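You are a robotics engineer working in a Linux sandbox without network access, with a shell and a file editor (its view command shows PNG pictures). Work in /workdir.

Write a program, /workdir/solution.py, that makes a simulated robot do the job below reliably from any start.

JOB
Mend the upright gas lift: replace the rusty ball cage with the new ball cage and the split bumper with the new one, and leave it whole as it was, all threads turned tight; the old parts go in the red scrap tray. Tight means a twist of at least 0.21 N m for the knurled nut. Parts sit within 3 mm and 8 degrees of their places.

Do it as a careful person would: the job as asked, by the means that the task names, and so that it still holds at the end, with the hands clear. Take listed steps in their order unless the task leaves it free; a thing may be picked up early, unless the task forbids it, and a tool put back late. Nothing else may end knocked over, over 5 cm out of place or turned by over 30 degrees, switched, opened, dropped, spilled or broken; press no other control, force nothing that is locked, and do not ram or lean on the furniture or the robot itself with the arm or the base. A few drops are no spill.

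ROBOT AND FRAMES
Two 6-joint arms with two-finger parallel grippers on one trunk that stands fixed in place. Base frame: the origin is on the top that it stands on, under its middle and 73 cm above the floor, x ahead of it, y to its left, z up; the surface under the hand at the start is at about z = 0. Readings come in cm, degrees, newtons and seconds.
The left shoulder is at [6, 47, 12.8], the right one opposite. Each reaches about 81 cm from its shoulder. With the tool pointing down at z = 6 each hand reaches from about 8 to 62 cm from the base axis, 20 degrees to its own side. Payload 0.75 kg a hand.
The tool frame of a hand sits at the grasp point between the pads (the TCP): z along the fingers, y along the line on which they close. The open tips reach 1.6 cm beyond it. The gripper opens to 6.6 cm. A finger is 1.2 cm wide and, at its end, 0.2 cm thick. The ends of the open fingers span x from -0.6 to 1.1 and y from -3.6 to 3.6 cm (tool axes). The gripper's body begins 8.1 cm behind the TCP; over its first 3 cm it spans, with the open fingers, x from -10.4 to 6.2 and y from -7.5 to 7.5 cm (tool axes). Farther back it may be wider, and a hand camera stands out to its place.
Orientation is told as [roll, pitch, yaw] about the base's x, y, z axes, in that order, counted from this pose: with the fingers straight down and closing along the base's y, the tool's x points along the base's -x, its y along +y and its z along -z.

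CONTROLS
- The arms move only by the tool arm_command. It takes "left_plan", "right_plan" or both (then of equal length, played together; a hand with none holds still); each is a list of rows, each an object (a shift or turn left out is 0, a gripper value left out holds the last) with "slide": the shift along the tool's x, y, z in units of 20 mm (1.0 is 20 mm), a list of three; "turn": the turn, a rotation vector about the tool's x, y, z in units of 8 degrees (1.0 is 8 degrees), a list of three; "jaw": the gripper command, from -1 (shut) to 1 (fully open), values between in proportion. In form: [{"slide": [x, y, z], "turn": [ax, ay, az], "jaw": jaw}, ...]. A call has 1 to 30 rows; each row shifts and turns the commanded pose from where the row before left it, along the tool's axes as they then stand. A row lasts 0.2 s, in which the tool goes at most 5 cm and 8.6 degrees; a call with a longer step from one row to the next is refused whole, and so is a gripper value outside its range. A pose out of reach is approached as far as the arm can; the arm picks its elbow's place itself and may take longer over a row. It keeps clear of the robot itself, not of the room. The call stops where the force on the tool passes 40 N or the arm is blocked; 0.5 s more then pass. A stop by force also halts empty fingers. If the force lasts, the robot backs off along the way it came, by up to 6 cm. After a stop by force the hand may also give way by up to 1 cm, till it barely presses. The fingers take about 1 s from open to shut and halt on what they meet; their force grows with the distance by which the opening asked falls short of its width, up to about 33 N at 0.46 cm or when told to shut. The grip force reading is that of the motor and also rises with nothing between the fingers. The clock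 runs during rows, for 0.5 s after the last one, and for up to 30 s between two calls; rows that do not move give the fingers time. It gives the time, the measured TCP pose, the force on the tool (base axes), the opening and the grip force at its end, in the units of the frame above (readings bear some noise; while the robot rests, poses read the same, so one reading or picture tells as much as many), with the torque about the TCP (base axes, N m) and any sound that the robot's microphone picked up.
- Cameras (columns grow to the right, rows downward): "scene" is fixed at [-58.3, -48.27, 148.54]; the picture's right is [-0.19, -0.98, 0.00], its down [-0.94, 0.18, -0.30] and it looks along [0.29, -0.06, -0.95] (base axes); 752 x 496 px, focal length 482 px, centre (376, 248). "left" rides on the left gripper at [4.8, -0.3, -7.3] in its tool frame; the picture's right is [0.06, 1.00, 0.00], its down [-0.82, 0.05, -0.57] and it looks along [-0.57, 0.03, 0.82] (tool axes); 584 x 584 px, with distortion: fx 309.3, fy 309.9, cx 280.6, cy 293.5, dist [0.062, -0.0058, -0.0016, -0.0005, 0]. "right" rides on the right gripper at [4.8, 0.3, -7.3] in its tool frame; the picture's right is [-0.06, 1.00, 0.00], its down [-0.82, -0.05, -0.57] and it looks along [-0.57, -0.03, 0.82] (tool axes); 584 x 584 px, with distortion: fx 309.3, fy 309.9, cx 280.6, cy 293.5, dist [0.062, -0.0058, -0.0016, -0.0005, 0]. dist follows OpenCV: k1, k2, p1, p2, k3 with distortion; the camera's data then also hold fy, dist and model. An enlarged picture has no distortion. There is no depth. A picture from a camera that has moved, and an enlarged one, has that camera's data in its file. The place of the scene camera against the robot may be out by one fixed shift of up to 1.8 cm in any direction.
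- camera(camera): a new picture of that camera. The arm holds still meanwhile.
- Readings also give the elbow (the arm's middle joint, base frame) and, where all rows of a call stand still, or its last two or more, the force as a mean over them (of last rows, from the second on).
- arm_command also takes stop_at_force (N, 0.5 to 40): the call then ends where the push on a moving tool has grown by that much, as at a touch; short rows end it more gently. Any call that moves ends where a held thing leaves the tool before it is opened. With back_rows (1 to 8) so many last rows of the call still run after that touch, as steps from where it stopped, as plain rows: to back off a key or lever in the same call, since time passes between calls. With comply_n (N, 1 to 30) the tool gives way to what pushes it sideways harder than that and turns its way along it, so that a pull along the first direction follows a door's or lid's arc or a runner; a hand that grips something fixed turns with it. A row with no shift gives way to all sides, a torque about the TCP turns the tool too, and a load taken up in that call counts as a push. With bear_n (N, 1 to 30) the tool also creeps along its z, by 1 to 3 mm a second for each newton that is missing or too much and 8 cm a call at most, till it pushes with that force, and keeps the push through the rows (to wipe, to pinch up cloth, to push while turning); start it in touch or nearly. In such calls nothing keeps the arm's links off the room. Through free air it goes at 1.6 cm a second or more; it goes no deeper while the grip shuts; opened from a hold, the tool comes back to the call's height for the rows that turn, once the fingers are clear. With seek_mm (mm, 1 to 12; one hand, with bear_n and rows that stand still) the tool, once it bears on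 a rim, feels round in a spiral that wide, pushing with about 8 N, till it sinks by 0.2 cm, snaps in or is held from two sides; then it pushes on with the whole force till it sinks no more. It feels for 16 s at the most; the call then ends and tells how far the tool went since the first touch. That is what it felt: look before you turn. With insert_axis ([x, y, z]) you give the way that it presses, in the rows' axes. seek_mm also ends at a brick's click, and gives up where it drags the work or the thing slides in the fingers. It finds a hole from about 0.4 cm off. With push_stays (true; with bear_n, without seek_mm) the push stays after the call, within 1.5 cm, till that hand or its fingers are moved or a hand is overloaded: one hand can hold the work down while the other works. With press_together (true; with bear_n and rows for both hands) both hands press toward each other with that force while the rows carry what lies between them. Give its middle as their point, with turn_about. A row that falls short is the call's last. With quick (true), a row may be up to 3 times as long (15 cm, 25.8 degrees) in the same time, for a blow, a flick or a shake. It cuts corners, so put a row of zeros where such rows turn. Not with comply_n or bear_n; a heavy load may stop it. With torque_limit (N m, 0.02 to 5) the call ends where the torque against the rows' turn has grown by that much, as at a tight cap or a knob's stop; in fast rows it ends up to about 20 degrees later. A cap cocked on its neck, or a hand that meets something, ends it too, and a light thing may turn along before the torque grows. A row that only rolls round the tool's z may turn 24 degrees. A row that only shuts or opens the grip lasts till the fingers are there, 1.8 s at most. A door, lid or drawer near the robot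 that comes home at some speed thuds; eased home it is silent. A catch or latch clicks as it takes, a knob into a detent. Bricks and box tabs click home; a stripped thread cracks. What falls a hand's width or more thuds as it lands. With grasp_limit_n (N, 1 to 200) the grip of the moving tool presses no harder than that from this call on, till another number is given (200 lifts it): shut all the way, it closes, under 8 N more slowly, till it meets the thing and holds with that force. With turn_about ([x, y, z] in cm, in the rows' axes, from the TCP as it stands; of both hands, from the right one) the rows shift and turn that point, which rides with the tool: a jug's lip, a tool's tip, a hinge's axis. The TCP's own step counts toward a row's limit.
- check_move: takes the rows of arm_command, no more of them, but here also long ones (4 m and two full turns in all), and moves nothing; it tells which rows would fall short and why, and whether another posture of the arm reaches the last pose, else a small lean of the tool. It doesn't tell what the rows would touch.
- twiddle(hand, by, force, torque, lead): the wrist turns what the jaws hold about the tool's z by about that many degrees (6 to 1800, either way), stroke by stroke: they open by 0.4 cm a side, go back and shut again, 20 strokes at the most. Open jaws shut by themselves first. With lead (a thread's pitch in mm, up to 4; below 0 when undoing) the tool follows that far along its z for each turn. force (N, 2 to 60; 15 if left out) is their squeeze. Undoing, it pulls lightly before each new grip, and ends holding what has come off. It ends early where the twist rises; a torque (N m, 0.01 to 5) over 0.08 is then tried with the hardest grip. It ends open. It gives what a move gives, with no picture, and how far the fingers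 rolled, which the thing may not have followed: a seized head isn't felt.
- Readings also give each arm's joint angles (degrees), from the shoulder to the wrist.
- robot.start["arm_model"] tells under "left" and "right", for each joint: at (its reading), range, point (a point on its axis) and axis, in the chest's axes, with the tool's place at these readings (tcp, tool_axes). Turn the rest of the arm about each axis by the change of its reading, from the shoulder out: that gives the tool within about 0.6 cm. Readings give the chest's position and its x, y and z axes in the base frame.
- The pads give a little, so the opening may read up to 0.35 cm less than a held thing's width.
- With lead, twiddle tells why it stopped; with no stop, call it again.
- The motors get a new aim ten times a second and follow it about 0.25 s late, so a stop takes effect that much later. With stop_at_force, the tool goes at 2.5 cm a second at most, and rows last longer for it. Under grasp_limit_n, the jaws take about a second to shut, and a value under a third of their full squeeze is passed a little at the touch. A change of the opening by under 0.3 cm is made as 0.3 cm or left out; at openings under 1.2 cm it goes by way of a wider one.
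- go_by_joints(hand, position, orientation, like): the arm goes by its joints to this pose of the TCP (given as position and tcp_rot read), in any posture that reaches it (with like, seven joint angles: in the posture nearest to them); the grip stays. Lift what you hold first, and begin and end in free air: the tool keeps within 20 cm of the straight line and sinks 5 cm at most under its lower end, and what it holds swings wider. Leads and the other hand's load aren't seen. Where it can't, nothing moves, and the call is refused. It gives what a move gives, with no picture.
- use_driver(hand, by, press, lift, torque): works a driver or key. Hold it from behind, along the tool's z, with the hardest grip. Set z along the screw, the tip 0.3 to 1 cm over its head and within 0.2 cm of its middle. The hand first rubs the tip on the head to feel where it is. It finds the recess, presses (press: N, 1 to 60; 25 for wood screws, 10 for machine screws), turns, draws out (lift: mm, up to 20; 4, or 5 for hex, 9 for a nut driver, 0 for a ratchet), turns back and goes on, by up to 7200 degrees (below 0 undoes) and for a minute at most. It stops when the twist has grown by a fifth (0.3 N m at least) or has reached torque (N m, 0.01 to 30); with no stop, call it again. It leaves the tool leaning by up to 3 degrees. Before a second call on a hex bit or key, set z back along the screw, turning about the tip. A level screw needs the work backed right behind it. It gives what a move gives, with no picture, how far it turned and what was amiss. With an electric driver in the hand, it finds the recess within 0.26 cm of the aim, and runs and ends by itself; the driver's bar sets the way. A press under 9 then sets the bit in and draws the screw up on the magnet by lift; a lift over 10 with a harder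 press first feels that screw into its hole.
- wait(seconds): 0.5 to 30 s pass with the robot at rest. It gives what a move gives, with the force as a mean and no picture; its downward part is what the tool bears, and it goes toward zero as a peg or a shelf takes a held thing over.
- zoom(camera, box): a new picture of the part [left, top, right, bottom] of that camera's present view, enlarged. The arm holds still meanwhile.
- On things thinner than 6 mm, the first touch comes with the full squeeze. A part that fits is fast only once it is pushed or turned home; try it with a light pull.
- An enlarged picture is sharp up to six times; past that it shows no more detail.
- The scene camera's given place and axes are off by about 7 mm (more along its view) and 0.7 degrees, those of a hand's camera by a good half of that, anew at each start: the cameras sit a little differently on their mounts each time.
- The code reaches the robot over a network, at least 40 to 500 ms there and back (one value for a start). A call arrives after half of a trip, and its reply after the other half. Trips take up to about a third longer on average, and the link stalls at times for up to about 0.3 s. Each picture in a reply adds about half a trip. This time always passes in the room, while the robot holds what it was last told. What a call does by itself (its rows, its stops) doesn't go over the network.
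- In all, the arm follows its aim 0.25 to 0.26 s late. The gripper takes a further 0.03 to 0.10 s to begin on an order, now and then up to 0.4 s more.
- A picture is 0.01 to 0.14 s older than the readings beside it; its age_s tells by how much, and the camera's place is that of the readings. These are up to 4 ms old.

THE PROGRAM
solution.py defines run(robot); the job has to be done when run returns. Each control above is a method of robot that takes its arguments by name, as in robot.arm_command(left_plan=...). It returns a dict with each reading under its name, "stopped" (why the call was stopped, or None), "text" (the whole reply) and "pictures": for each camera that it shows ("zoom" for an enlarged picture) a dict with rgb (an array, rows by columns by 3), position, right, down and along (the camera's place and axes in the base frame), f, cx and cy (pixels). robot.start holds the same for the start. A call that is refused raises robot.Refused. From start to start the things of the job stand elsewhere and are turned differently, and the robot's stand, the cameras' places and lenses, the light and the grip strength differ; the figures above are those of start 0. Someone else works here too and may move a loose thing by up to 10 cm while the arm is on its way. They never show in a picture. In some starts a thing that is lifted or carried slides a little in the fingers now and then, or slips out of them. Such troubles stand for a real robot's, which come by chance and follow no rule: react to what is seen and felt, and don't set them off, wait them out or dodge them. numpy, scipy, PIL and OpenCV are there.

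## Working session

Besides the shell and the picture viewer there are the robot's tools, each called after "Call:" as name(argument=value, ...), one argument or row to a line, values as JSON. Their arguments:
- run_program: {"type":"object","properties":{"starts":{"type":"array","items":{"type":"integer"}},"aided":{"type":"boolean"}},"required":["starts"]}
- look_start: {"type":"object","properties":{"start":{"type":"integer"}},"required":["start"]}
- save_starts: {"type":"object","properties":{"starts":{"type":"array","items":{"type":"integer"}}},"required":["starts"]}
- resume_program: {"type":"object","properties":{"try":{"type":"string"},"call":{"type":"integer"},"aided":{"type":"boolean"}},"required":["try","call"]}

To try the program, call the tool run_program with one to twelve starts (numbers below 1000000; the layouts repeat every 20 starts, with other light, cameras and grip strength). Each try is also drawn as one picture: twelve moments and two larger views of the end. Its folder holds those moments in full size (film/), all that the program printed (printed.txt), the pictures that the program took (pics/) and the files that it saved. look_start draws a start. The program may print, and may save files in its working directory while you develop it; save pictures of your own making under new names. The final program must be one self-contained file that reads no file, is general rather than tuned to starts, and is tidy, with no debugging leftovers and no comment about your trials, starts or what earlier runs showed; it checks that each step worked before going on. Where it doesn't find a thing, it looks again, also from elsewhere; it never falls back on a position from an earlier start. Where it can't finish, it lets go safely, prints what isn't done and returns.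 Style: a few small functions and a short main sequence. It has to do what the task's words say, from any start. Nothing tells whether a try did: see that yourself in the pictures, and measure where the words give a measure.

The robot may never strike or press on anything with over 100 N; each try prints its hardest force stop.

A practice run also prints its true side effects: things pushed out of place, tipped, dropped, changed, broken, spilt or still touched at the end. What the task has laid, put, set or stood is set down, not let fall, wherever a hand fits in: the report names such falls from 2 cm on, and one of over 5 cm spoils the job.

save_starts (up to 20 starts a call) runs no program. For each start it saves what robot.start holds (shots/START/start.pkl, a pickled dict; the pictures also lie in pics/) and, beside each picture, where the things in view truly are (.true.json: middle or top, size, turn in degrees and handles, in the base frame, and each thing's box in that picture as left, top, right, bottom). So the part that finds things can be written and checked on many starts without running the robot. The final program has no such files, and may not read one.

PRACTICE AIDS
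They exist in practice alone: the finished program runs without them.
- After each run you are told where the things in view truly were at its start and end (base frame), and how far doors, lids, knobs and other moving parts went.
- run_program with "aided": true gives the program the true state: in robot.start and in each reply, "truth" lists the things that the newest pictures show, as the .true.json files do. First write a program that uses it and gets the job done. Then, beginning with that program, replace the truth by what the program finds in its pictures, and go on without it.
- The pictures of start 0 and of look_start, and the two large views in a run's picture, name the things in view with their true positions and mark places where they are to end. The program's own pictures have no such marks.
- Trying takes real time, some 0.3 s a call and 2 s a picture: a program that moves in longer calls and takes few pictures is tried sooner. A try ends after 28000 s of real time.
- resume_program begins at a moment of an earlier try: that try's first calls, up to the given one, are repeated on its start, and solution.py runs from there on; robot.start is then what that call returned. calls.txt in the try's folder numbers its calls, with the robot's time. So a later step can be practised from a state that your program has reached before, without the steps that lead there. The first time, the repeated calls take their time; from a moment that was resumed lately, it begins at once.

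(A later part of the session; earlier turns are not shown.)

```bash
cd /workdir && cat src/f_job.py
```

```text
def shut_on(arm, part, place, axes, deeper=0):
    """Lowers the open fingers round the part at this place and shuts them."""
    target = part.grasp(place, axes)[0] - deeper * UP
    arm.move(target + 0.35 * UP, axes, step=0.8)
    for _ in range(2):
        arm.jaws(part.opening)
        arm.settle(target, 0.1, 0.07)
        arm.jaws(0, part.squeeze)
        S(arm, 'shut ' + part.name); T(part); P('      off', arm.place - target)  #D
        if abs(arm.place[2] - target[2]) < 0.22 * min(part.height, 2):
            break
    if not arm.grips(part):
        raise Setback("the fingers missed " + part.name)
    arm.take(part, place)


def let_go(arm, rise):
    """Opens the fingers and draws them up."""
    part, arm.part = arm.part, None
    arm.jaws(part.opening)
    arm.move(arm.within_reach(arm.place + rise * UP, arm.wanted), step=1.5)


def view_stand(bench):
    """Brings the fingers over the rod, measures the stand, and returns the picture."""
    arm = bench.fitter
    bench.use(arm)
    bench.travel(arm, bench.stand + [PAD, 0, ROD_TIP + TIP + 1.5], attitude())
    view = arm.look()
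    bench.see_stand(view)
    return view


def lift_off(bench, part):
    """Takes the topmost part off the rod. If the next one comes with it, both go back."""
    arm = bench.fitter
    arm.jaws(part.opening)
    if not bench.on_top(view_stand(bench), part):
        raise Setback(part.name + " is not on top of the stack")
    shut_on(arm, part, bench.stand + part.seat * UP, attitude())
    bench.loose.append(bench.stack.pop())
    arm.lift(bench.stand[2] + ROD_TIP + 1.5, step=0.6)
    view = look_beside(bench)
    if part.radius < 2 and bench.stack and not bench.on_top(view, bench.stack[-1]):
        thread_on(bench, part.seat, below=part.seat - bench.stack[-1].seat)
        let_go(arm, ROD_TIP + 1.5 - part.seat)
        part.grip += 0.08
        raise Setback(part.name + " did not come off alone")


def pick_up(bench, arm, part, axes):
    """Picks up a loose part, looking at it twice on the way down."""
    bench.use(arm)
    arm.jaws(part.opening)
    for height, span in ((4, 1.5), (1.2, 0.3)):
        over = arm.within_reach(part.grasp(part.place, axes)[0] + (part.height - part.grip + height) * UP, axes)
        bench.travel(arm, over, axes) if height > 2 else arm.move(over)
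        view = arm.look()
        part.place = part.spotted(view, part.place, span)
        if part.place is None:
            bench.note(view)
            raise Setback(part.name + " is not where it was")
    place, part.place = part.place, None
    shut_on(arm, part, place, axes, deeper=0.18)
    arm.lift(place[2] + 4.5, step=1)


def set_down(bench, arm, spot, axes):
    """Stands the held part on a spot. If its lie in the fingers can't be seen, the hand feels its way down."""
    part, seen = arm.part, False
    bench.travel(arm, *arm.holding_at(spot + 4.5 * UP, axes))
    with suppress(Setback):
        arm.see_held(arm.look())
        seen = True
    for height in (0.8, 0, 0) if seen else np.linspace(4, 0, 9):
        if not arm.grips(part):
            raise Setback(part.name + " has left the fingers")
        target, axes = arm.holding_at(spot + height * UP, axes)
        if arm.place[2] > target[2] + 0.15:
            arm.move(target, axes, step=1.5 if height else 0.3, learn=seen and height > 0)
        if arm.place[2] > target[2] + 1:
            break
    S(arm, 'down ' + part.name); T(part)  #D
    if seen and arm.place[2] > target[2] + 0.55:
        raise Setback("something lies where " + part.name + " was to go")
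    part.place = spot
    let_go(arm, part.height - arm.hang() + 3)


def park(bench, arm, taker):
    """Sets the held part down on the bare board, where the taker can get it."""
    ahead, aside = arm.part.berth if arm is bench.fitter else HANDOVER
    set_down(bench, arm, *bench.free_spot(arm, bench.stand + [ahead, aside * bench.fitter.side, 0], taker))


def fetch(bench, arm, part):
    """Gets a loose part well into this arm's fingers; from an awkward place it is first brought to a better one."""
    for _ in range(6):
        bench.search()
        if arm.holds_well(part):
            return
        if bench.busy.part:
            park(bench, bench.busy, arm)
        ways = ((who, pose) for tilt in (0, -12, 12, -24, 24, -36, 36, -48, 48) for who in (arm, bench.other(arm))
                if (pose := bench.approach(who, part, part.place, tilt)))
        who, (_, axes) = next(ways, (None, (None, None)))
        if who is None:
            break
        pick_up(bench, who, part, axes)
    raise Setback(part.name + " cannot be picked up")


def take_off(bench, part):
    """Takes a part off the stand and parks it."""
    if part in bench.stack:
        (unscrew if part.shape is NUT else lift_off)(bench, part)
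    if bench.fitter.part:
        park(bench, bench.fitter, bench.helper if part.worn else bench.fitter)
    bench.search()


def lay_in_tray(bench, part):
    """Lays a loose part in one end of the tray."""
    arm = bench.helper
    fetch(bench, arm, part)
    middle, along = bench.tray
    along = along * np.sign(along[1])
    spot = middle + (2 if part.shape is CAGE else -2) * along - 2.6 * UP
    bench.travel(arm, spot + [1, 0, 13], attitude())
    if not red_round(arm.look(), spot):
        bench.tray = None
        raise Setback("the scrap tray is not where it was")
    set_down(bench, arm, spot, attitude(yaw=bearing(along) - 90))


def scrap(bench, part):
    """Sees to it that a loose part lies in the tray."""
    arm = bench.helper
    bench.search()
    if part.place is None or not bench.in_tray(part.place):
        lay_in_tray(bench, part)
    bench.use(arm)
    bench.travel(arm, part.place + [0.5, 0, 7], attitude())
    view = arm.look()
    part.place = part.spotted(view, part.place, 0.8)
    if part.place is None or not red_round(view, part.place):
        part.place = bench.tray = None
        raise Setback(part.name + " is not in the scrap tray")


def look_beside(bench):
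    """Holds the part beside the rod's tip, measures both, and returns the picture."""
    arm = bench.fitter
    aside = (3.2 + arm.part.radius) * arm.side
    bench.travel(arm, *arm.holding_at(bench.stand + [0, aside, ROD_TIP + 1.5], attitude()))
    view = arm.look()
    arm.see_held(view)
    bench.see_stand(view)
    return view


def line_up(bench, below):
    """Brings the held part in line with the rod, this much more than just over its tip."""
    arm = bench.fitter
    arm.move(*arm.holding_at(bench.stand + (ROD_TIP + below + 0.7) * UP, attitude()), step=1)
    for looks in range(4):
        view = arm.look()
        arm.see_held(view)
        with suppress(Setback):
            bench.see_stand(view)
        target, axes = arm.holding_at(bench.stand + (ROD_TIP + below + 0.25) * UP, attitude())
        if looks and level_distance(arm.place, target) < 0.12:
            break
        arm.move(target, axes)
        arm.settle(target, 0.06, 0.15)
    S(arm, 'lined up %d' % looks); T(arm.part)  #D


def slide_down(bench, end):
    """Slides the held part down the rod to this height in short steps. Where it catches, it is lifted and centred anew."""
    arm = bench.fitter
    start = arm.held_place()[2] - bench.stand[2]
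    for height in np.linspace(start, end, int(abs(start - end) / 0.7) + 2)[1:]:
        target = centred = arm.holding_at(bench.stand + height * UP, attitude())[0]
        for nudge in np.vstack([0 * UP, 0.1 * RIM[::18], 0 * UP]):
            arm.move(target, learn=False)
            P('     lower %.2f' % height, (target - centred)[:2], arm.place - target, arm.reply[arm.hand + '_contact_force'])  #D
            if arm.place[2] < target[2] + 0.4:
                break
            target = centred + nudge
            over = np.r_[target[:2], arm.place[2] + 0.3]
            arm.move(over, learn=False)
            arm.settle(over, 0.05, 0.15)
        else:
            T(arm.part)  #D
            raise Setback(arm.part.name + " sticks on the rod")


def thread_on(bench, seat, below=0):
    """Slides the held part onto the rod and down to this height, checking in stages that it stays put in the fingers."""
    arm, part = bench.fitter, bench.fitter.part
    line_up(bench, below)
    for stage in (ROD_TIP - 0.7 - part.hollow, SHOULDER - 0.7 - part.hollow, seat, seat):
        if arm.held_place()[2] - bench.stand[2] > seat + 0.25:
            slide_down(bench, max(stage, seat))
            arm.see_held(arm.look())
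            T(part)  #D
    if arm.held_place()[2] - bench.stand[2] > seat + 0.5:
        raise Setback(part.name + " does not go home")
    bench.loose.remove(part)
    bench.stack.append(part)


def bring_on(bench, part, seat):
    """Fetches a loose part and slides it down the rod to this height."""
    fetch(bench, bench.fitter, part)
    look_beside(bench)
    if not bench.fitter.holds_well(part):
        raise Setback(part.name + " has slid in the fingers")
    thread_on(bench, seat)


def put_on(bench, part):
    """Fits a loose part and sees that it sits."""
    if part not in bench.stack:
        bring_on(bench, part, part.seat + 0.05)
        let_go(bench.fitter, ROD_TIP + 1.5 - part.seat - part.grip)
    if not bench.on_top(view_stand(bench), part):
        bench.loose.append(bench.stack.pop())
        raise Setback(part.name + " does not sit in its place")


def nut_rise(bench, nut):
    """How far the nut stands over its seat."""
    view = bench.fitter.look()
    seat = locate(view, bench.shape()[:-1], bench.stand, lean=0.1)[0] + nut.seat * UP
    rises = np.arange(-0.2, 1.5, 0.02)
    return rises[best_shift(view, solid(nut.shape), seat, LEVEL, rises[:, None] * UP)]


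def grip_nut(bench, nut, angle, firm=False):
    """Takes the nut afresh with the last joint at this angle, and returns how far it stands over its seat.
    It is held on the wrist's axis for long strokes, or firmly in the middle of the pads for short ones."""
    arm = bench.fitter
    arm.jaws(nut.opening)
    rise = nut_rise(bench, nut)
    arm.roll(angle)
    target = bench.stand + (nut.seat + rise + nut.grip + TIP) * UP - (PAD if firm else 0.05) * arm.axes[:, 0]
    if arm.place[2] > target[2] + 0.6 or np.hypot(*arm.axes[:2, 2]) > 0.04:
        arm.move(target + 0.3 * UP, righting(-arm.axes[:, 2]) @ arm.axes, step=0.8)
    arm.settle(target, 0.12, 0.12)
    arm.jaws(0)
    S(arm, 'grip nut, rise %.2f firm %d' % (rise, firm)); T(nut)  #D
    if not arm.grips(nut):
        raise Setback("the fingers missed " + nut.name)
    return rise


def turn_nut(bench, nut, angle, step, **options):
    """Turns the gripped nut till the last joint is at this angle. Returns whether the turn was stopped."""
    arm = bench.fitter
    stopped = arm.roll(angle, step, **options)
    S(arm, '   turned %d' % angle)  #D
    if not arm.grips(nut) or level_distance(arm.place, bench.stand) > 0.8:
        raise Setback("the fingers slid off " + nut.name)
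    return bool(stopped)


def draw_nut(bench, nut):
    """Draws the nut up with a light grip. Returns whether it came."""
    arm = bench.fitter
    arm.take(nut, bench.stand + (nut.seat + THREAD) * UP)
    arm.jaws(0, force=6)
    with suppress(Setback):
        arm.move(arm.place + 1.6 * UP, step=0.4, learn=False)
    arm.jaws(0)
    if arm.grips(nut):
        with suppress(Setback):
            arm.see_held(arm.look())
        if arm.holds_well(nut):
            bench.loose.append(bench.stack.pop())
            return True
    arm.part = None
    return False


def unscrew(bench, nut):
    """Breaks the nut loose, turns it off the rod stroke by stroke, and lifts it."""
    bench.fitter.jaws(nut.opening)
    view_stand(bench)
    grip_nut(bench, nut, 0, firm=True)
    turn_nut(bench, nut, 30, step=3)
    for _ in range(14):
        rise = grip_nut(bench, nut, -STROKE)
        turn_nut(bench, nut, STROKE, step=20)
        if rise > THREAD - 0.1 and draw_nut(bench, nut):
            return
    raise Setback("the nut does not come off")


def run_down(bench, nut, idle):
    """Turns the nut on by long strokes till it resists, noting what the twist reads while it runs free."""
    arm = bench.fitter
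    for _ in range(10):
        grip_nut(bench, nut, STROKE)
        for angle in np.linspace(STROKE, 20 - STROKE, 4)[1:]:
            if turn_nut(bench, nut, angle, step=6, torque_limit=0.14) or arm.twist > np.median(idle) + 0.13:
                return
            idle.append(arm.twist)
    raise Setback("the nut does not run down")


def tighten(bench, nut, idle):
    """Turns the nut on by short, firm strokes till it is tight. False if it runs free instead."""
    arm = bench.fitter
    for _ in range(12):
        grip_nut(bench, nut, 60, firm=True)
        for _ in range(10):
            turn_nut(bench, nut, arm.side * arm.aim[5] - 2.5, step=3)
            if arm.twist > idle + TIGHT:
                return True
        if arm.twist < idle + 0.07:
            break
    return False


def screw_on(bench, nut):
    """Sets the nut on the rod, runs it down, turns it tight, and sees that it sits."""
    arm, idle = bench.fitter, [0.15] * 3
    if nut in bench.stack:
        view_stand(bench)
    else:
        bring_on(bench, nut, nut.seat + THREAD - 0.1)
        arm.part = None
        S(arm, 'nut set'); T(nut)  #D
        turn_nut(bench, nut, 20 - STROKE, step=10, torque_limit=0.2)
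    for _ in range(6):
        run_down(bench, nut, idle)
        if tighten(bench, nut, np.median(idle)):
            T(nut); P('TIGHT idle', np.median(idle))  #D
            arm.jaws(nut.opening)
            arm.move(arm.place + 2.5 * UP, step=1)
            if nut_rise(bench, nut) < 0.35:
                return
            unscrew(bench, nut)
            break
    raise Setback("the nut does not turn tight on its seat")


def recover(bench):
    """After a setback: draws the busy hand up, and looks whether a part that it lost has slid down the rod."""
    arm = bench.busy
    part = arm.last_part
    if not (arm.part and arm.grips(part)):
        arm.part = None
        arm.jaws(min(OPEN, max(4, arm.gap + 1.4)))
    on_rod = level_distance(arm.place, bench.stand) < 2
    height = bench.stand[2] + ROD_TIP + TIP + 1.3 + arm.hang() if on_rod else arm.place[2] + 2
    arm.move(arm.within_reach(np.r_[arm.place[:2], height], arm.wanted), step=0.8)
    if part in bench.lost() and arm is bench.fitter and bench.on_top(view_stand(bench), part):
        bench.loose.remove(part)
        bench.stack.append(part)


def persist(bench, step, part):
    """Does a step, and tries it again after a setback."""
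    for left in range(5, -1, -1):
        try:
            P('STEP', step.__name__, part.name)  #D
            return step(bench, part)
        except Setback as why:
            P('SETBACK #%d' % REC.n, why)  #D
            if not left:
                raise
            with suppress(Setback):
                recover(bench)


def stand_clear(bench):
    """Sets down whatever is still held, and draws both hands aside."""
    if bench.busy:
        with suppress(Setback):
            recover(bench)
        with suppress(Setback):
            if bench.busy.part:
                park(bench, bench.busy, bench.busy)
        with suppress(Setback):
            bench.rest(bench.busy)


def get_ready(bench):
    """Finds the stand, calibrates both arms on it, and takes stock of the bench."""
    bench.find_stand()
    for arm in (bench.fitter, bench.helper):
        bench.calibrate(arm)
        bench.note(next(bench.views(arm)))
    bench.search()
    P([(p.name, p.place) for p in bench.loose], bench.tray); cv2.imwrite('dbg/bare.png', bench.bare.astype(np.uint8) * 255)  #D


def run(robot):
    old_bumper = Part("the split bumper", BUMPER, 0.7, 12.5, [-0.25, 0.09, 0.23], worn=True)
    new_bumper = Part("the new bumper", BUMPER, 0.7, 12.5, [-0.12, -0.03, -0.72])
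    lower_washer = Part("the lower washer", WASHER, 0.28, 14.3, [-0.3, 0.11, 0.24])
    old_cage = Part("the rusty ball cage", CAGE, 0.3, 14.9, [-0.6, -0.32, 0], worn=True)
    new_cage = Part("the new ball cage", CAGE, 0.2, 14.9, [0.28, 0.1, 0.24])
    upper_washer = Part("the upper washer", WASHER, 0.28, 15.7, [-0.3, 0.11, 0.24])
    tube = Part("the outer tube", TUBE, 7.4, 6.0, [-1.3, 0.11, 0.27])
    nut = Part("the knurled nut", NUT, 0.28, 16.8, [-1.15, -0.17, -0.76])
    bench = Bench(robot, [old_bumper, lower_washer, old_cage, upper_washer, tube, nut], [new_bumper, new_cage])
    steps = [(take_off, nut), (take_off, tube), (take_off, upper_washer), (take_off, old_cage), (scrap, old_cage),
             (take_off, lower_washer), (take_off, old_bumper), (scrap, old_bumper), (put_on, new_bumper),
             (put_on, lower_washer), (put_on, new_cage), (put_on, upper_washer), (put_on, tube), (screw_on, nut),
             (scrap, old_cage), (scrap, old_bumper)]
    try:
        get_ready(bench)
        while steps:
            persist(bench, *steps[0])
            steps.pop(0)
    except (Setback, robot.Refused) as why:
        P('GAVE UP', traceback.format_exc())  #D
        print(f"Stopped, as {why}. Not done:", ", ".join(f"{step.__name__.replace('_', ' ')} {part.name}" for step, part in steps))
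    stand_clear(bench)
    P('END', 't%.0f' % bench.fitter.reply['time'], len(steps))  #D
```

```bash
cd /workdir && for d in runs/022_*; do echo "== $d firm: $(grep -c 'firm 1' $d/out.txt) setbacks: $(grep -c SETBACK $d/out.txt)"; grep -E "SETBACK|GAVE" $d/out.txt | cut -c1-200; grep -B1 TIGHT $d/out.txt | cut -c1-140; grep END $d/out.txt; done
```

```text
== runs/022_start16 firm: 2 setbacks: 0
      truth [([30.5, 14.0, 18.6], -35.0, 0)] stand [([30.5, 14.0, 10.3], -90.0, 0)]
TIGHT idle 0.16
END t966 0
== runs/022_start17 firm: 3 setbacks: 0
      truth [([30.5, 14.0, 18.6], -45.0, 0)] stand [([30.5, 14.0, 10.3], -90.0, 0)]
TIGHT idle 0.13
END t1042 0
== runs/022_start20 firm: 7 setbacks: 0
      truth [([30.5, 9.0, 18.6], -43.0, 0)] stand [([30.5, 9.0, 10.3], -91.0, 0)]
TIGHT idle 0.16
END t1134 0
== runs/022_start21 firm: 2 setbacks: 0
      truth [([30.5, 14.0, 18.6], -61.0, 0)] stand [([30.5, 14.0, 10.3], -91.0, 0)]
TIGHT idle 0.15
END t1070 0
== runs/022_start22 firm: 2 setbacks: 0
      truth [([30.4, 14.1, 18.6], -71.0, 0)] stand [([30.4, 14.1, 10.3], -91.0, 0)]
TIGHT idle 0.16
END t898 0
== runs/022_start23 firm: 2 setbacks: 2
SETBACK #294 the new bumper is not where it was
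SETBACK #301 the new bumper is not where it was
      truth [([30.5, 14.1, 18.6], -49.0, 0)] stand [([30.5, 14.1, 10.3], -90.0, 0)]
TIGHT idle 0.13
END t892 0
== runs/022_start24 firm: 2 setbacks: 1
SETBACK #330 the lower washer is not where it was
      truth [([30.4, 14.0, 18.6], -51.0, 0)] stand [([30.4, 14.0, 10.3], -91.0, 0)]
TIGHT idle 0.15
END t922 0
== runs/022_start25 firm: 2 setbacks: 1
SETBACK #324 the lower washer is not where it was
      truth [([30.5, 14.0, 18.6], -57.0, 0)] stand [([30.5, 14.0, 10.3], -90.0, 0)]
TIGHT idle 0.14
END t846 0
== runs/022_start26 firm: 2 setbacks: 0
      truth [([30.4, 14.1, 18.6], -33.0, 0)] stand [([30.4, 14.1, 10.3], -90.0, 0)]
TIGHT idle 0.15
END t1113 0
== runs/022_start27 firm: 2 setbacks: 0
      truth [([30.5, 14.0, 18.6], -30.0, 0)] stand [([30.5, 14.0, 10.3], -90.0, 0)]
TIGHT idle 0.13
END t960 0
== runs/022_start28 firm: 2 setbacks: 0
      truth [([30.5, 14.0, 18.6], -61.0, 0)] stand [([30.5, 14.0, 10.3], -90.0, 0)]
TIGHT idle 0.14
END t993 0
== runs/022_start29 firm: 4 setbacks: 0
      truth [([30.5, 14.0, 18.6], -43.0, 0)] stand [([30.5, 14.0, 10.3], -90.0, 0)]
TIGHT idle 0.13
END t976 0
```

```bash
cd /workdir && cat dev/cl.py; echo; cat dev/tl.py; echo; for s in 20; do sed -n '/STEP screw_on/,$p' runs/022_start$s/out.txt | grep -E "firm 1|turned|truth|TIGHT|STOPPED" | tail -90 | cut -c1-150; done
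```

```text
import pickle,sys
L=pickle.load(open(sys.argv[1]+'/log.pkl','rb'));h=sys.argv[4] if len(sys.argv)>4 else 'left'
for i in range(int(sys.argv[2]),int(sys.argv[3])+1):
    n,k,o=L[i]
    if n=='camera': print(i,'camera'); continue
    rows=k.get(h+'_plan',[])
    print(i,len(rows),'J' if rows and 'jaw' in rows[0] else ' ',{a:b for a,b in k.items() if 'plan' not in a},o.get('time'),o.get(h+'_position'),o.get(h+'_tcp_rot'),'q6',o[h+'_joint angles'][6],'gap',o.get(h+'_finger_gap'),'F',o[h+'_contact_force'],'M',o[h+'_moment'],[ (t['centre'],t['yaw']) for t in o.get('truth',[]) if t['name'] in ('knurled nut','piston stand')], (o.get('stopped') or '')[:50])

import sys,pickle,numpy as np
log=pickle.load(open(sys.argv[1]+'/log.pkl','rb'));names=sys.argv[2:];last={}
for i,(n,k,o) in enumerate(log):
    for t in o.get('truth',[]):
        if 'centre' in t and any(x in t['name'] for x in names):
            c=np.array(t['centre'])
            if t['name'] not in last or abs(c-last[t['name']]).max()>.25:
                print(i,n,t['name'],c,t['yaw'],t['tilt'],'L',o.get('left_position'),'R',o.get('right_position'),o.get('time'));last[t['name']]=c

   turned -41 #572 t892 l [29.97 7.97 20.47] [ -0.2 -0.1 -97.3] gap 2.69 F [1.3, -2.4, -0.6] Mz 0.17
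   turned -145 #573 t896 l [29.91 8.06 20.43] [ 0.4 -0.1 159.6] gap 2.69 F [-3.7, 4.9, -1.6] Mz 0.19
      truth [([30.4, 9.0, 19.2], -176.0, 0)] stand [([30.4, 9.0, 10.3], -90.0, 0)]
   turned 61 #579 t909 l [30.01 8.04 20.41] [-0. 0.1 6.2] gap 2.69 F [0.2, -0.1, -0.4] Mz 0.14
   turned -41 #580 t914 l [29.95 8.01 20.38] [ -0.2 0.1 -97.2] gap 2.69 F [1.9, -4.6, -0.4] Mz 0.16
   turned -145 #581 t918 l [29.94 8.09 20.36] [ 0.5 -0.2 159.6] gap 2.69 F [-0.8, 1.8, -0.8] Mz 0.20
      truth [([30.4, 9.0, 19.1], -130.0, 0)] stand [([30.4, 9.0, 10.3], -90.0, 0)]
   turned 61 #593 t939 l [29.94 8.05 20.13] [0.4 0.6 6.3] gap 2.69 F [-2.4, 4.3, 0.4] Mz 0.16
   turned -41 #594 t943 l [29.96 8.08 20.12] [ -0.2 0.8 -96.9] gap 2.69 F [-4.9, 6.8, -0.6] Mz 0.18
   turned -145 #595 t947 l [29.98 8.07 20.1 ] [ 0.9 -0.4 159.6] gap 2.69 F [-0.3, 0.1, -0.2] Mz 0.20
      truth [([30.4, 9.0, 19.0], -85.0, 0)] stand [([30.4, 9.0, 10.3], -90.0, 0)]
   turned 61 #601 t960 l [29.95 8.05 20.09] [0.6 0.7 6.4] gap 2.74 F [-4.7, 5.8, -0.1] Mz 0.16
   turned -41 #602 t965 l [29.96 8.06 20.09] [ -0.2 1. -97. ] gap 2.69 F [-4.6, 5.9, -0.4] Mz 0.15
   turned -145 #603 t969 l [29.97 8.08 20.07] [ 1.1 -0.7 159.8] gap 2.69 F [-2.5, 4.0, 0.6] Mz 0.16
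      truth [([30.4, 9.0, 18.9], -39.0, 0)] stand [([30.4, 9.0, 10.3], -90.0, 0)]
   turned 61 #609 t982 l [29.77 8. 20.1 ] [0.7 0.9 6.5] gap 2.74 F [-2.1, 2.5, -0.3] Mz 0.17
   turned -41 #610 t987 l [29.96 8.21 20.07] [ 0.4 1.3 -96.7] gap 2.71 F [-3.0, 5.0, 0.8] Mz 0.15
   turned -145 #611 t991 l [30.16 7.98 20.06] [ 0.5 -0.4 160. ] gap 2.69 F [1.2, -1.6, -0.5] Mz 0.17
      truth [([30.4, 9.0, 18.8], 8.0, 0)] stand [([30.4, 9.0, 10.3], -90.0, 0)]
   turned 61 #618 t1005 l [29.85 7.99 19.84] [1. 1. 6.5] gap 2.76 F [1.9, -2.8, 4.8] Mz 0.17
   turned -41 #619 t1010 l [29.99 8.12 19.83] [ 0.3 1.6 -96.8] gap 2.71 F [-0.2, 1.2, 0.7] Mz 0.15
   turned -145 #620 t1014 l [30.1 8.01 19.8 ] [ 1. -0.9 160. ] gap 2.69 F [-3.2, 4.5, -0.9] Mz 0.17
      truth [([30.4, 9.0, 18.7], 52.0, 0)] stand [([30.4, 9.0, 10.3], -90.0, 0)]
  #626 arm_command STOPPED stopped in row 15 (left hand): the torque grew by the amount asked; the commanded pose is now the measured one
   turned 61 #626 t1028 l [29.92 7.96 19.87] [ 1. 0.8 27.8] gap 2.71 F [2.0, -0.2, 0.3] Mz -0.16
grip nut, rise 0.04 firm 1 #632 t1035 l [30.24 8.03 19.64] [0.7 1.1 4.7] gap 2.88 F [0.2, -0.9, 0.0] Mz 0.03
      truth [([30.5, 9.0, 18.6], -34.0, 0)] stand [([30.5, 9.0, 10.3], -90.0, 0)]
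   turned 57 #633 t1036 l [30.28 8.03 19.64] [0.8 1. 3. ] gap 2.88 F [0.4, -1.0, 1.0] Mz 0.32
   turned 55 #634 t1037 l [30.24 8.01 19.64] [0.7 1.2 0.3] gap 2.85 F [-4.5, 6.8, -0.4] Mz 0.30
   turned 52 #635 t1038 l [30.26 8. 19.64] [ 0.6 1.1 -2.4] gap 2.83 F [0.6, -1.9, 0.1] Mz 0.25
   turned 50 #636 t1039 l [30.27 7.99 19.64] [ 0.5 1.2 -4.8] gap 2.81 F [-0.7, -1.1, -0.3] Mz 0.20
   turned 47 #637 t1040 l [30.27 7.98 19.64] [ 0.5 1.1 -7.6] gap 2.76 F [-0.2, -1.1, -0.6] Mz 0.16
   turned 45 #638 t1041 l [30.27 8. 19.63] [ 0.5 1.1 -10. ] gap 2.71 F [-0.7, -0.6, -0.3] Mz 0.05
   turned 42 #639 t1042 l [30.25 8. 19.63] [ 0.5 1.2 -11.8] gap 2.69 F [0.0, -1.6, 0.8] Mz 0.30
   turned 40 #640 t1043 l [30.25 7.99 19.63] [ 0.5 1.1 -14.2] gap 2.69 F [-4.2, 4.2, 0.4] Mz 0.41
   turned 37 #641 t1044 l [30.24 7.98 19.63] [ 0.4 1.1 -16.8] gap 2.69 F [-5.8, 7.0, -0.1] Mz 0.42
   turned 35 #642 t1045 l [30.24 7.98 19.64] [ 0.3 1.2 -19.3] gap 2.69 F [-1.8, -0.2, 0.2] Mz 0.49
grip nut, rise 0.04 firm 1 #647 t1050 l [30.23 8.04 19.64] [0.8 1. 4.3] gap 2.90 F [-2.0, 4.0, 0.0] Mz -0.19
      truth [([30.4, 9.0, 18.6], -40.0, 0)] stand [([30.4, 9.0, 10.3], -91.0, 0)]
   turned 57 #648 t1052 l [30.2 8.03 19.64] [0.9 1.1 3.2] gap 2.90 F [-5.9, 7.4, -0.7] Mz 0.45
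   turned 55 #649 t1052 l [30.17 8.02 19.64] [0.8 1.2 0.3] gap 2.90 F [-4.5, 6.3, -0.4] Mz 0.38
   turned 52 #650 t1054 l [30.19 8.02 19.64] [ 0.8 1.1 -1.9] gap 2.88 F [-2.8, 1.5, 0.6] Mz 0.40
   turned 50 #651 t1054 l [30.21 8.01 19.64] [ 0.7 1.2 -4.7] gap 2.88 F [-1.5, 1.9, 0.0] Mz 0.28
   turned 47 #652 t1056 l [30.19 8.02 19.64] [ 0.7 1.2 -7.2] gap 2.85 F [-4.2, 6.4, -0.2] Mz 0.27
   turned 45 #653 t1056 l [30.19 8.02 19.64] [ 0.6 1.2 -9.8] gap 2.83 F [-3.1, 4.7, -0.1] Mz 0.22
   turned 42 #654 t1058 l [30.19 8.01 19.64] [ 0.6 1.2 -12.4] gap 2.78 F [-3.3, 4.7, 0.2] Mz 0.16
   turned 40 #655 t1059 l [30.16 8.01 19.64] [ 0.7 1.2 -15.1] gap 2.74 F [-3.6, 5.4, -0.2] Mz 0.02
   turned 37 #656 t1060 l [30.17 8.01 19.64] [ 0.6 1.2 -17.2] gap 2.69 F [-4.3, 6.1, 0.5] Mz 0.19
   turned 35 #657 t1061 l [30.14 8. 19.65] [ 0.6 1.3 -19.7] gap 2.69 F [-5.9, 7.2, 0.4] Mz 0.47
grip nut, rise 0.02 firm 1 #663 t1068 l [30.29 8.05 19.62] [1.2 1.2 4.4] gap 2.90 F [0.2, 0.4, 0.5] Mz -0.14
      truth [([30.4, 9.0, 18.6], -41.0, 0)] stand [([30.4, 9.0, 10.3], -91.0, 0)]
   turned 57 #664 t1069 l [30.31 8.06 19.62] [1.2 1.2 3.4] gap 2.90 F [-1.9, 1.4, 0.6] Mz 0.46
   turned 55 #665 t1070 l [30.33 8.02 19.6 ] [1.1 1.2 0.5] gap 2.90 F [-2.4, 1.9, 0.4] Mz 0.41
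   turned 52 #666 t1071 l [30.37 8.01 19.6 ] [ 1. 1.1 -1.7] gap 2.90 F [1.1, -0.9, 0.3] Mz 0.38
   turned 50 #667 t1072 l [30.35 7.99 19.6 ] [ 0.9 1.2 -4.8] gap 2.88 F [-2.5, 2.7, -0.2] Mz 0.31
   turned 47 #668 t1073 l [30.4 8.01 19.6 ] [ 0.8 1. -7.4] gap 2.85 F [-1.0, -0.1, 0.2] Mz 0.28
   turned 45 #669 t1074 l [30.38 7.99 19.6 ] [ 0.8 1.1 -9.8] gap 2.83 F [1.0, -3.5, 2.3] Mz 0.20
   turned 42 #670 t1075 l [30.37 7.97 19.6 ] [ 0.7 1.2 -12.6] gap 2.78 F [-1.0, 1.5, 0.0] Mz 0.14
   turned 40 #671 t1076 l [30.39 7.93 19.6 ] [ 0.6 1.1 -14.7] gap 2.76 F [-1.7, 2.0, 0.1] Mz 0.14
   turned 37 #672 t1077 l [30.36 7.92 19.6 ] [ 0.5 1.2 -17.8] gap 2.71 F [-3.8, 6.2, -0.4] Mz 0.08
   turned 35 #673 t1078 l [30.36 7.91 19.6 ] [ 0.4 1.1 -19.5] gap 2.69 F [-4.2, 4.4, -0.1] Mz 0.34
grip nut, rise 0.04 firm 1 #681 t1088 l [30.38 8.06 19.63] [1. 1. 4.5] gap 2.90 F [1.6, -3.6, 1.8] Mz 0.02
      truth [([30.4, 9.0, 18.6], -42.0, 0)] stand [([30.4, 9.0, 10.3], -91.0, 0)]
   turned 57 #682 t1089 l [30.42 8.05 19.62] [1.1 1. 3. ] gap 2.90 F [2.9, -5.2, 2.4] Mz 0.47
   turned 55 #683 t1090 l [30.41 8.03 19.63] [0.9 1.2 0.7] gap 2.90 F [-4.7, 6.3, 0.0] Mz 0.41
   turned 52 #684 t1091 l [30.43 8.02 19.63] [ 0.9 1.1 -1.7] gap 2.90 F [-0.6, 0.5, -0.7] Mz 0.40
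   turned 50 #685 t1092 l [30.45 8. 19.64] [ 0.8 1.1 -4.4] gap 2.88 F [-2.0, 2.9, 0.0] Mz 0.39
   turned 47 #686 t1093 l [30.46 7.98 19.64] [ 0.7 1. -6.9] gap 2.85 F [-2.1, 2.8, 0.3] Mz 0.33
   turned 45 #687 t1094 l [30.48 7.96 19.64] [ 0.6 1. -9.6] gap 2.83 F [0.8, -3.4, -1.0] Mz 0.23
   turned 42 #688 t1095 l [30.47 7.92 19.64] [ 0.5 1.1 -12.5] gap 2.81 F [-1.3, 0.5, -0.8] Mz 0.15
   turned 40 #689 t1096 l [30.48 7.91 19.64] [ 0.4 1.1 -14.6] gap 2.76 F [0.5, -2.1, -0.1] Mz 0.17
   turned 37 #690 t1097 l [30.5 7.9 19.6] [ 0.3 1. -17.5] gap 2.71 F [0.5, -1.3, -0.1] Mz 0.10
   turned 35 #691 t1098 l [30.49 7.9 19.61] [ 0.3 1. -19.5] gap 2.69 F [-4.3, 3.3, -0.5] Mz 0.31
grip nut, rise 0.04 firm 1 #699 t1107 l [30.32 8.06 19.77] [0.9 1. 4.4] gap 2.90 F [0.9, -3.0, 1.4] Mz 0.04
      truth [([30.5, 9.0, 18.6], -42.0, 0)] stand [([30.5, 9.0, 10.3], -91.0, 0)]
   turned 57 #700 t1108 l [30.33 8.06 19.77] [0.9 1.1 3.5] gap 2.90 F [-3.0, 4.4, -0.8] Mz 0.49
   turned 55 #701 t1109 l [30.37 8.04 19.77] [0.8 0.9 0.6] gap 2.90 F [-0.9, 0.6, -0.2] Mz 0.47
   turned 52 #702 t1110 l [30.34 8.03 19.77] [ 0.8 1. -1.9] gap 2.90 F [1.4, -2.6, 0.8] Mz 0.38
   turned 50 #703 t1111 l [30.38 8.03 19.76] [ 0.7 1. -4.3] gap 2.88 F [1.3, -2.3, 0.3] Mz 0.37
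   turned 47 #704 t1112 l [30.34 8.02 19.76] [ 0.6 1.1 -6.9] gap 2.85 F [-1.3, 0.4, -0.7] Mz 0.30
   turned 45 #705 t1114 l [30.36 8. 19.76] [ 0.6 1. -9.6] gap 2.83 F [1.0, -2.3, 0.4] Mz 0.28
   turned 42 #706 t1114 l [30.39 7.98 19.76] [ 0.5 1. -12.1] gap 2.81 F [2.8, -5.1, 1.5] Mz 0.22
   turned 40 #707 t1116 l [30.37 7.94 19.78] [ 0.4 1. -15. ] gap 2.78 F [2.4, -4.3, 0.9] Mz 0.12
   turned 37 #708 t1116 l [30.39 7.93 19.77] [ 0.3 0.9 -17.4] gap 2.74 F [4.3, -7.3, 2.5] Mz 0.12
   turned 35 #709 t1118 l [30.42 7.9 19.77] [ 0.2 0.9 -19.5] gap 2.69 F [3.2, -9.1, 4.6] Mz 0.27
grip nut, rise 0.06 firm 1 #714 t1123 l [30.37 8.07 19.71] [0.9 1. 4.3] gap 2.90 F [-1.2, 5.5, -0.5] Mz -0.17
      truth [([30.5, 9.0, 18.6], -43.0, 0)] stand [([30.5, 9.0, 10.3], -91.0, 0)]
   turned 57 #715 t1124 l [30.38 8.07 19.71] [0.9 1. 3.4] gap 2.90 F [0.2, -0.2, -0.1] Mz 0.52
      truth [([30.5, 9.0, 18.6], -43.0, 0)] stand [([30.5, 9.0, 10.3], -91.0, 0)]
TIGHT idle 0.16
```

```bash
cd /workdir && ls runs/022_start20; cat runs/022_start20/printed.txt | head; tail -5 runs/022_start20/calls.txt
```

```text
calls.txt
dbg
film
film.png
log.pkl
out.txt
pics
printed.txt
solution.py
725 1142.6 s camera
726 1144.0 s arm_command
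727 1146.0 s arm_command
728 1148.9 s arm_command
729 1152.5 s arm_command
```

```bash
cd /workdir && grep -n -B12 -A25 "SETBACK #294" runs/022_start23/out.txt | cut -c1-190; python3 dev/tl.py runs/022_start23 "new bumper"
```

```text
140-STEP put_on the new bumper
141-   spotted? the new bumper [27.09 -6.37 1.88] 0.97 tone [-0.01 -0.01 -0.72] dist 15
142-   spotted? the new bumper [27.08 -6.4 1.89] 0.99 tone [-0.05 -0.03 -0.76] dist 13
143-shut the new bumper #281 t413 r [27.43 -6.31 4.04] [-0.4 0.2 0.3] gap 2.35 F [-0.5, -0.9, 0.8] Mz 0.00
144-      truth [([26.5, -5.9, 2.9], -89.0, 1)] stand [([30.5, 14.0, 10.3], -90.0, 0)]
145-      off [0.04 0.09 0.03]
146-   held the new bumper [0.31 0. 2.14] lean [ 1. -0.35] 0.89 1 0
147-   held the new bumper [0.3 0. 2.13] lean [ 1.41 -0.33] 0.88 1 0
148-down the new bumper #287 t421 r [23.18 -2.5 3.22] [-0.3 1.6 -0. ] gap 2.44 F [1.0, 3.2, 2.8] Mz 0.06
149-      truth [([22.2, -2.2, 2.1], -88.0, 1)] stand [([30.5, 14.0, 10.3], -90.0, 0)]
150-   spotted? the new bumper [22.01 -3.04 1.21] 0.01 tone [0.27 0.02 0.04] dist 15
151-   spotted? the new bumper [22.42 -9.46 1.24] 0.98 tone [ 0.07 -0.01 -0.73] dist 16
152:SETBACK #294 the new bumper is not where it was
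153-STEP put_on the new bumper
154-   spotted? the new bumper [ 21.04 -11.03 1.24] 0.25 tone [-0.07 -0.02 -0.42] dist 15
155-   spotted? the new bumper [ 20.88 -12.04 1.1 ] 0.97 tone [ 0.08 -0. -0.7 ] dist 15
156-SETBACK #301 the new bumper is not where it was
157-STEP put_on the new bumper
158-   spotted? the new bumper [ 20.85 -12.02 1.13] 0.97 tone [-0.01 -0.01 -0.71] dist 15
159-   spotted? the new bumper [ 20.85 -12.04 1.12] 0.98 tone [-0.05 -0.02 -0.75] dist 13
160-shut the new bumper #315 t468 r [ 21.12 -12.02 3.17] [-0.5 0.2 0.1] gap 2.17 F [1.2, 0.8, 0.3] Mz 0.01
161-      truth [([20.4, -11.7, 2.1], -113.0, 1)] stand [([30.5, 14.0, 10.3], -90.0, 0)]
162-      off [-0.03 0.02 -0.06]
163-   held the new bumper [0.23 0. 2.12] lean [-0.47 -0.45] 0.87 1 0
164-   held the new bumper [0.22 0. 2.13] lean [-0.61 -0.46] 0.86 1 0
165-down the new bumper #321 t476 r [23.17 -2.53 3.17] [-0.7 -0.7 0.2] gap 2.17 F [-1.2, -2.5, 2.7] Mz -0.09
166-      truth [([22.3, -2.2, 2.1], -113.0, 1)] stand [([30.5, 14.0, 10.3], -90.0, 0)]
167-   spotted? the new bumper [23.8 -1.9 1.27] 0.97 tone [ 0.03 -0.02 -0.74] dist 15
168-   spotted? the new bumper [23.82 -1.9 1.28] 0.98 tone [-0.03 -0.03 -0.76] dist 13
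169-shut the new bumper #336 t501 l [24.17 -1.98 3.51] [ 0.3 -0.1 0.1] gap 2.20 F [-0.1, -2.0, -0.3] Mz 0.02
170-      truth [([22.3, -2.3, 2.1], -113.0, 0)] stand [([30.5, 14.0, 10.3], -90.0, 0)]
171-      off [ 0.05 -0.08 0.11]
172-   held the new bumper [0.33 0. 2.31] lean [-0.03 0.28] 0.94 1 0
173-   held the new bumper [0.33 0. 2.31] lean [0.18 0.28] 0.94 1 0
174-   stand [31.77 14.35 1.21] 0.84
175-   held the new bumper [0.34 0. 2.3 ] lean [0.08 0.29] 0.94 1 0
176-   stand [31.77 14.38 1.22] 0.91
177-   held the new bumper [0.32 0. 2.31] lean [0.27 0.29] 0.91 1 0
0 start new bumper [26.5 -6.   2.9] -90.0 0 L [30.79, 17.47, 30.01] R [28.12, -5.71, 26.72] 0.0
282 arm_command new bumper [26.4 -6.   7.2] -88.0 1 L [20.26, 34.29, 26.84] R [26.55, -5.68, 8.44] 415.2
284 arm_command new bumper [22.4 -2.4  6.8] -88.0 1 L [20.26, 34.29, 26.84] R [22.53, -2.08, 8.08] 417.1
286 arm_command new bumper [22.3 -2.2  3.1] -88.0 0 L [20.26, 34.29, 26.84] R [22.46, -1.9, 4.36] 418.9
287 arm_command new bumper [22.2 -2.2  2.1] -88.0 1 L [20.26, 34.29, 26.84] R [22.32, -1.9, 3.41] 420.7
293 arm_command new bumper [20.9 -9.7  2.1] -93.0 0 L [22.58, -1.65, 8.52] R [21.67, -33.56, 26.92] 436.6
295 arm_command new bumper [ 20.4 -11.8   2.1] -98.0 0 L [22.59, -1.61, 8.42] R [21.67, -33.56, 26.92] 438.1
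316 arm_command new bumper [ 20.3 -11.9   6.5] -113.0 1 L [20.43, 34.28, 26.88] R [20.36, -11.66, 7.65] 469.8
318 arm_command new bumper [22.3 -2.3  6.7] -113.0 1 L [20.43, 34.28, 26.88] R [22.34, -1.94, 7.87] 471.9
320 arm_command new bumper [22.2 -2.1  3.1] -113.0 1 L [20.43, 34.28, 26.88] R [22.27, -1.83, 4.32] 473.8
321 arm_command new bumper [22.3 -2.2  2.1] -113.0 1 L [20.43, 34.28, 26.87] R [22.3, -1.93, 3.35] 475.6
337 arm_command new bumper [22.3 -2.3  6.2] -113.0 1 L [23.29, -1.12, 7.43] R [21.49, -33.31, 27.06] 502.7
339 arm_command new bumper [21.8 -0.7 22. ] -113.0 0 L [22.71, 0.44, 23.18] R [21.49, -33.31, 27.06] 505.4
340 arm_command new bumper [30.3 18.6 21.8] -113.0 0 L [30.76, 19.34, 23.09] R [21.49, -33.31, 27.06] 508.4
342 arm_command new bumper [30.2 14.1 20.9] -113.0 1 L [30.74, 14.92, 22.17] R [21.49, -33.31, 27.06] 510.7
344 arm_command new bumper [30.4 14.  20.4] -113.0 0 L [30.93, 14.8, 21.71] R [21.49, -33.31, 27.06] 511.9
345 arm_command new bumper [30.4 14.1 20.7] -113.0 0 L [30.94, 14.9, 21.94] R [21.49, -33.31, 27.06] 512.8
352 arm_command new bumper [30.5 14.  20.1] -113.0 0 L [30.99, 14.81, 21.38] R [21.49, -33.31, 27.06] 518.8
353 arm_command new bumper [30.4 13.9 19.8] -113.0 0 L [31.0, 14.76, 21.07] R [21.49, -33.31, 27.06] 519.7
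355 arm_command new bumper [30.5 14.  19.4] -113.0 0 L [31.05, 14.83, 20.71] R [21.49, -33.31, 27.06] 520.8
356 arm_command new bumper [30.5 14.  19. ] -113.0 0 L [31.04, 14.8, 20.24] R [21.49, -33.31, 27.06] 521.8
357 arm_command new bumper [30.5 13.9 18.4] -113.0 0 L [31.09, 14.78, 19.66] R [21.49, -33.31, 27.06] 522.8
359 arm_command new bumper [30.5 13.9 17.9] -113.0 0 L [31.1, 14.78, 19.2] R [21.49, -33.31, 27.06] 523.9
360 arm_command new bumper [30.5 14.  17.2] -113.0 0 L [31.04, 14.88, 18.44] R [21.49, -33.31, 27.06] 524.9
361 arm_command new bumper [30.5 14.  16.6] -113.0 0 L [31.07, 14.8, 17.89] R [21.49, -33.31, 27.06] 525.8
362 arm_command new bumper [30.5 13.9 15.9] -113.0 0 L [31.11, 14.79, 17.15] R [21.49, -33.31, 27.06] 526.8
363 arm_command new bumper [30.5 13.9 15.5] -113.0 0 L [31.04, 14.8, 16.8] R [21.49, -33.31, 27.06] 527.8
364 arm_command new bumper [30.5 13.9 14.6] -113.0 0 L [31.06, 14.82, 15.89] R [21.49, -33.31, 27.06] 528.7
```

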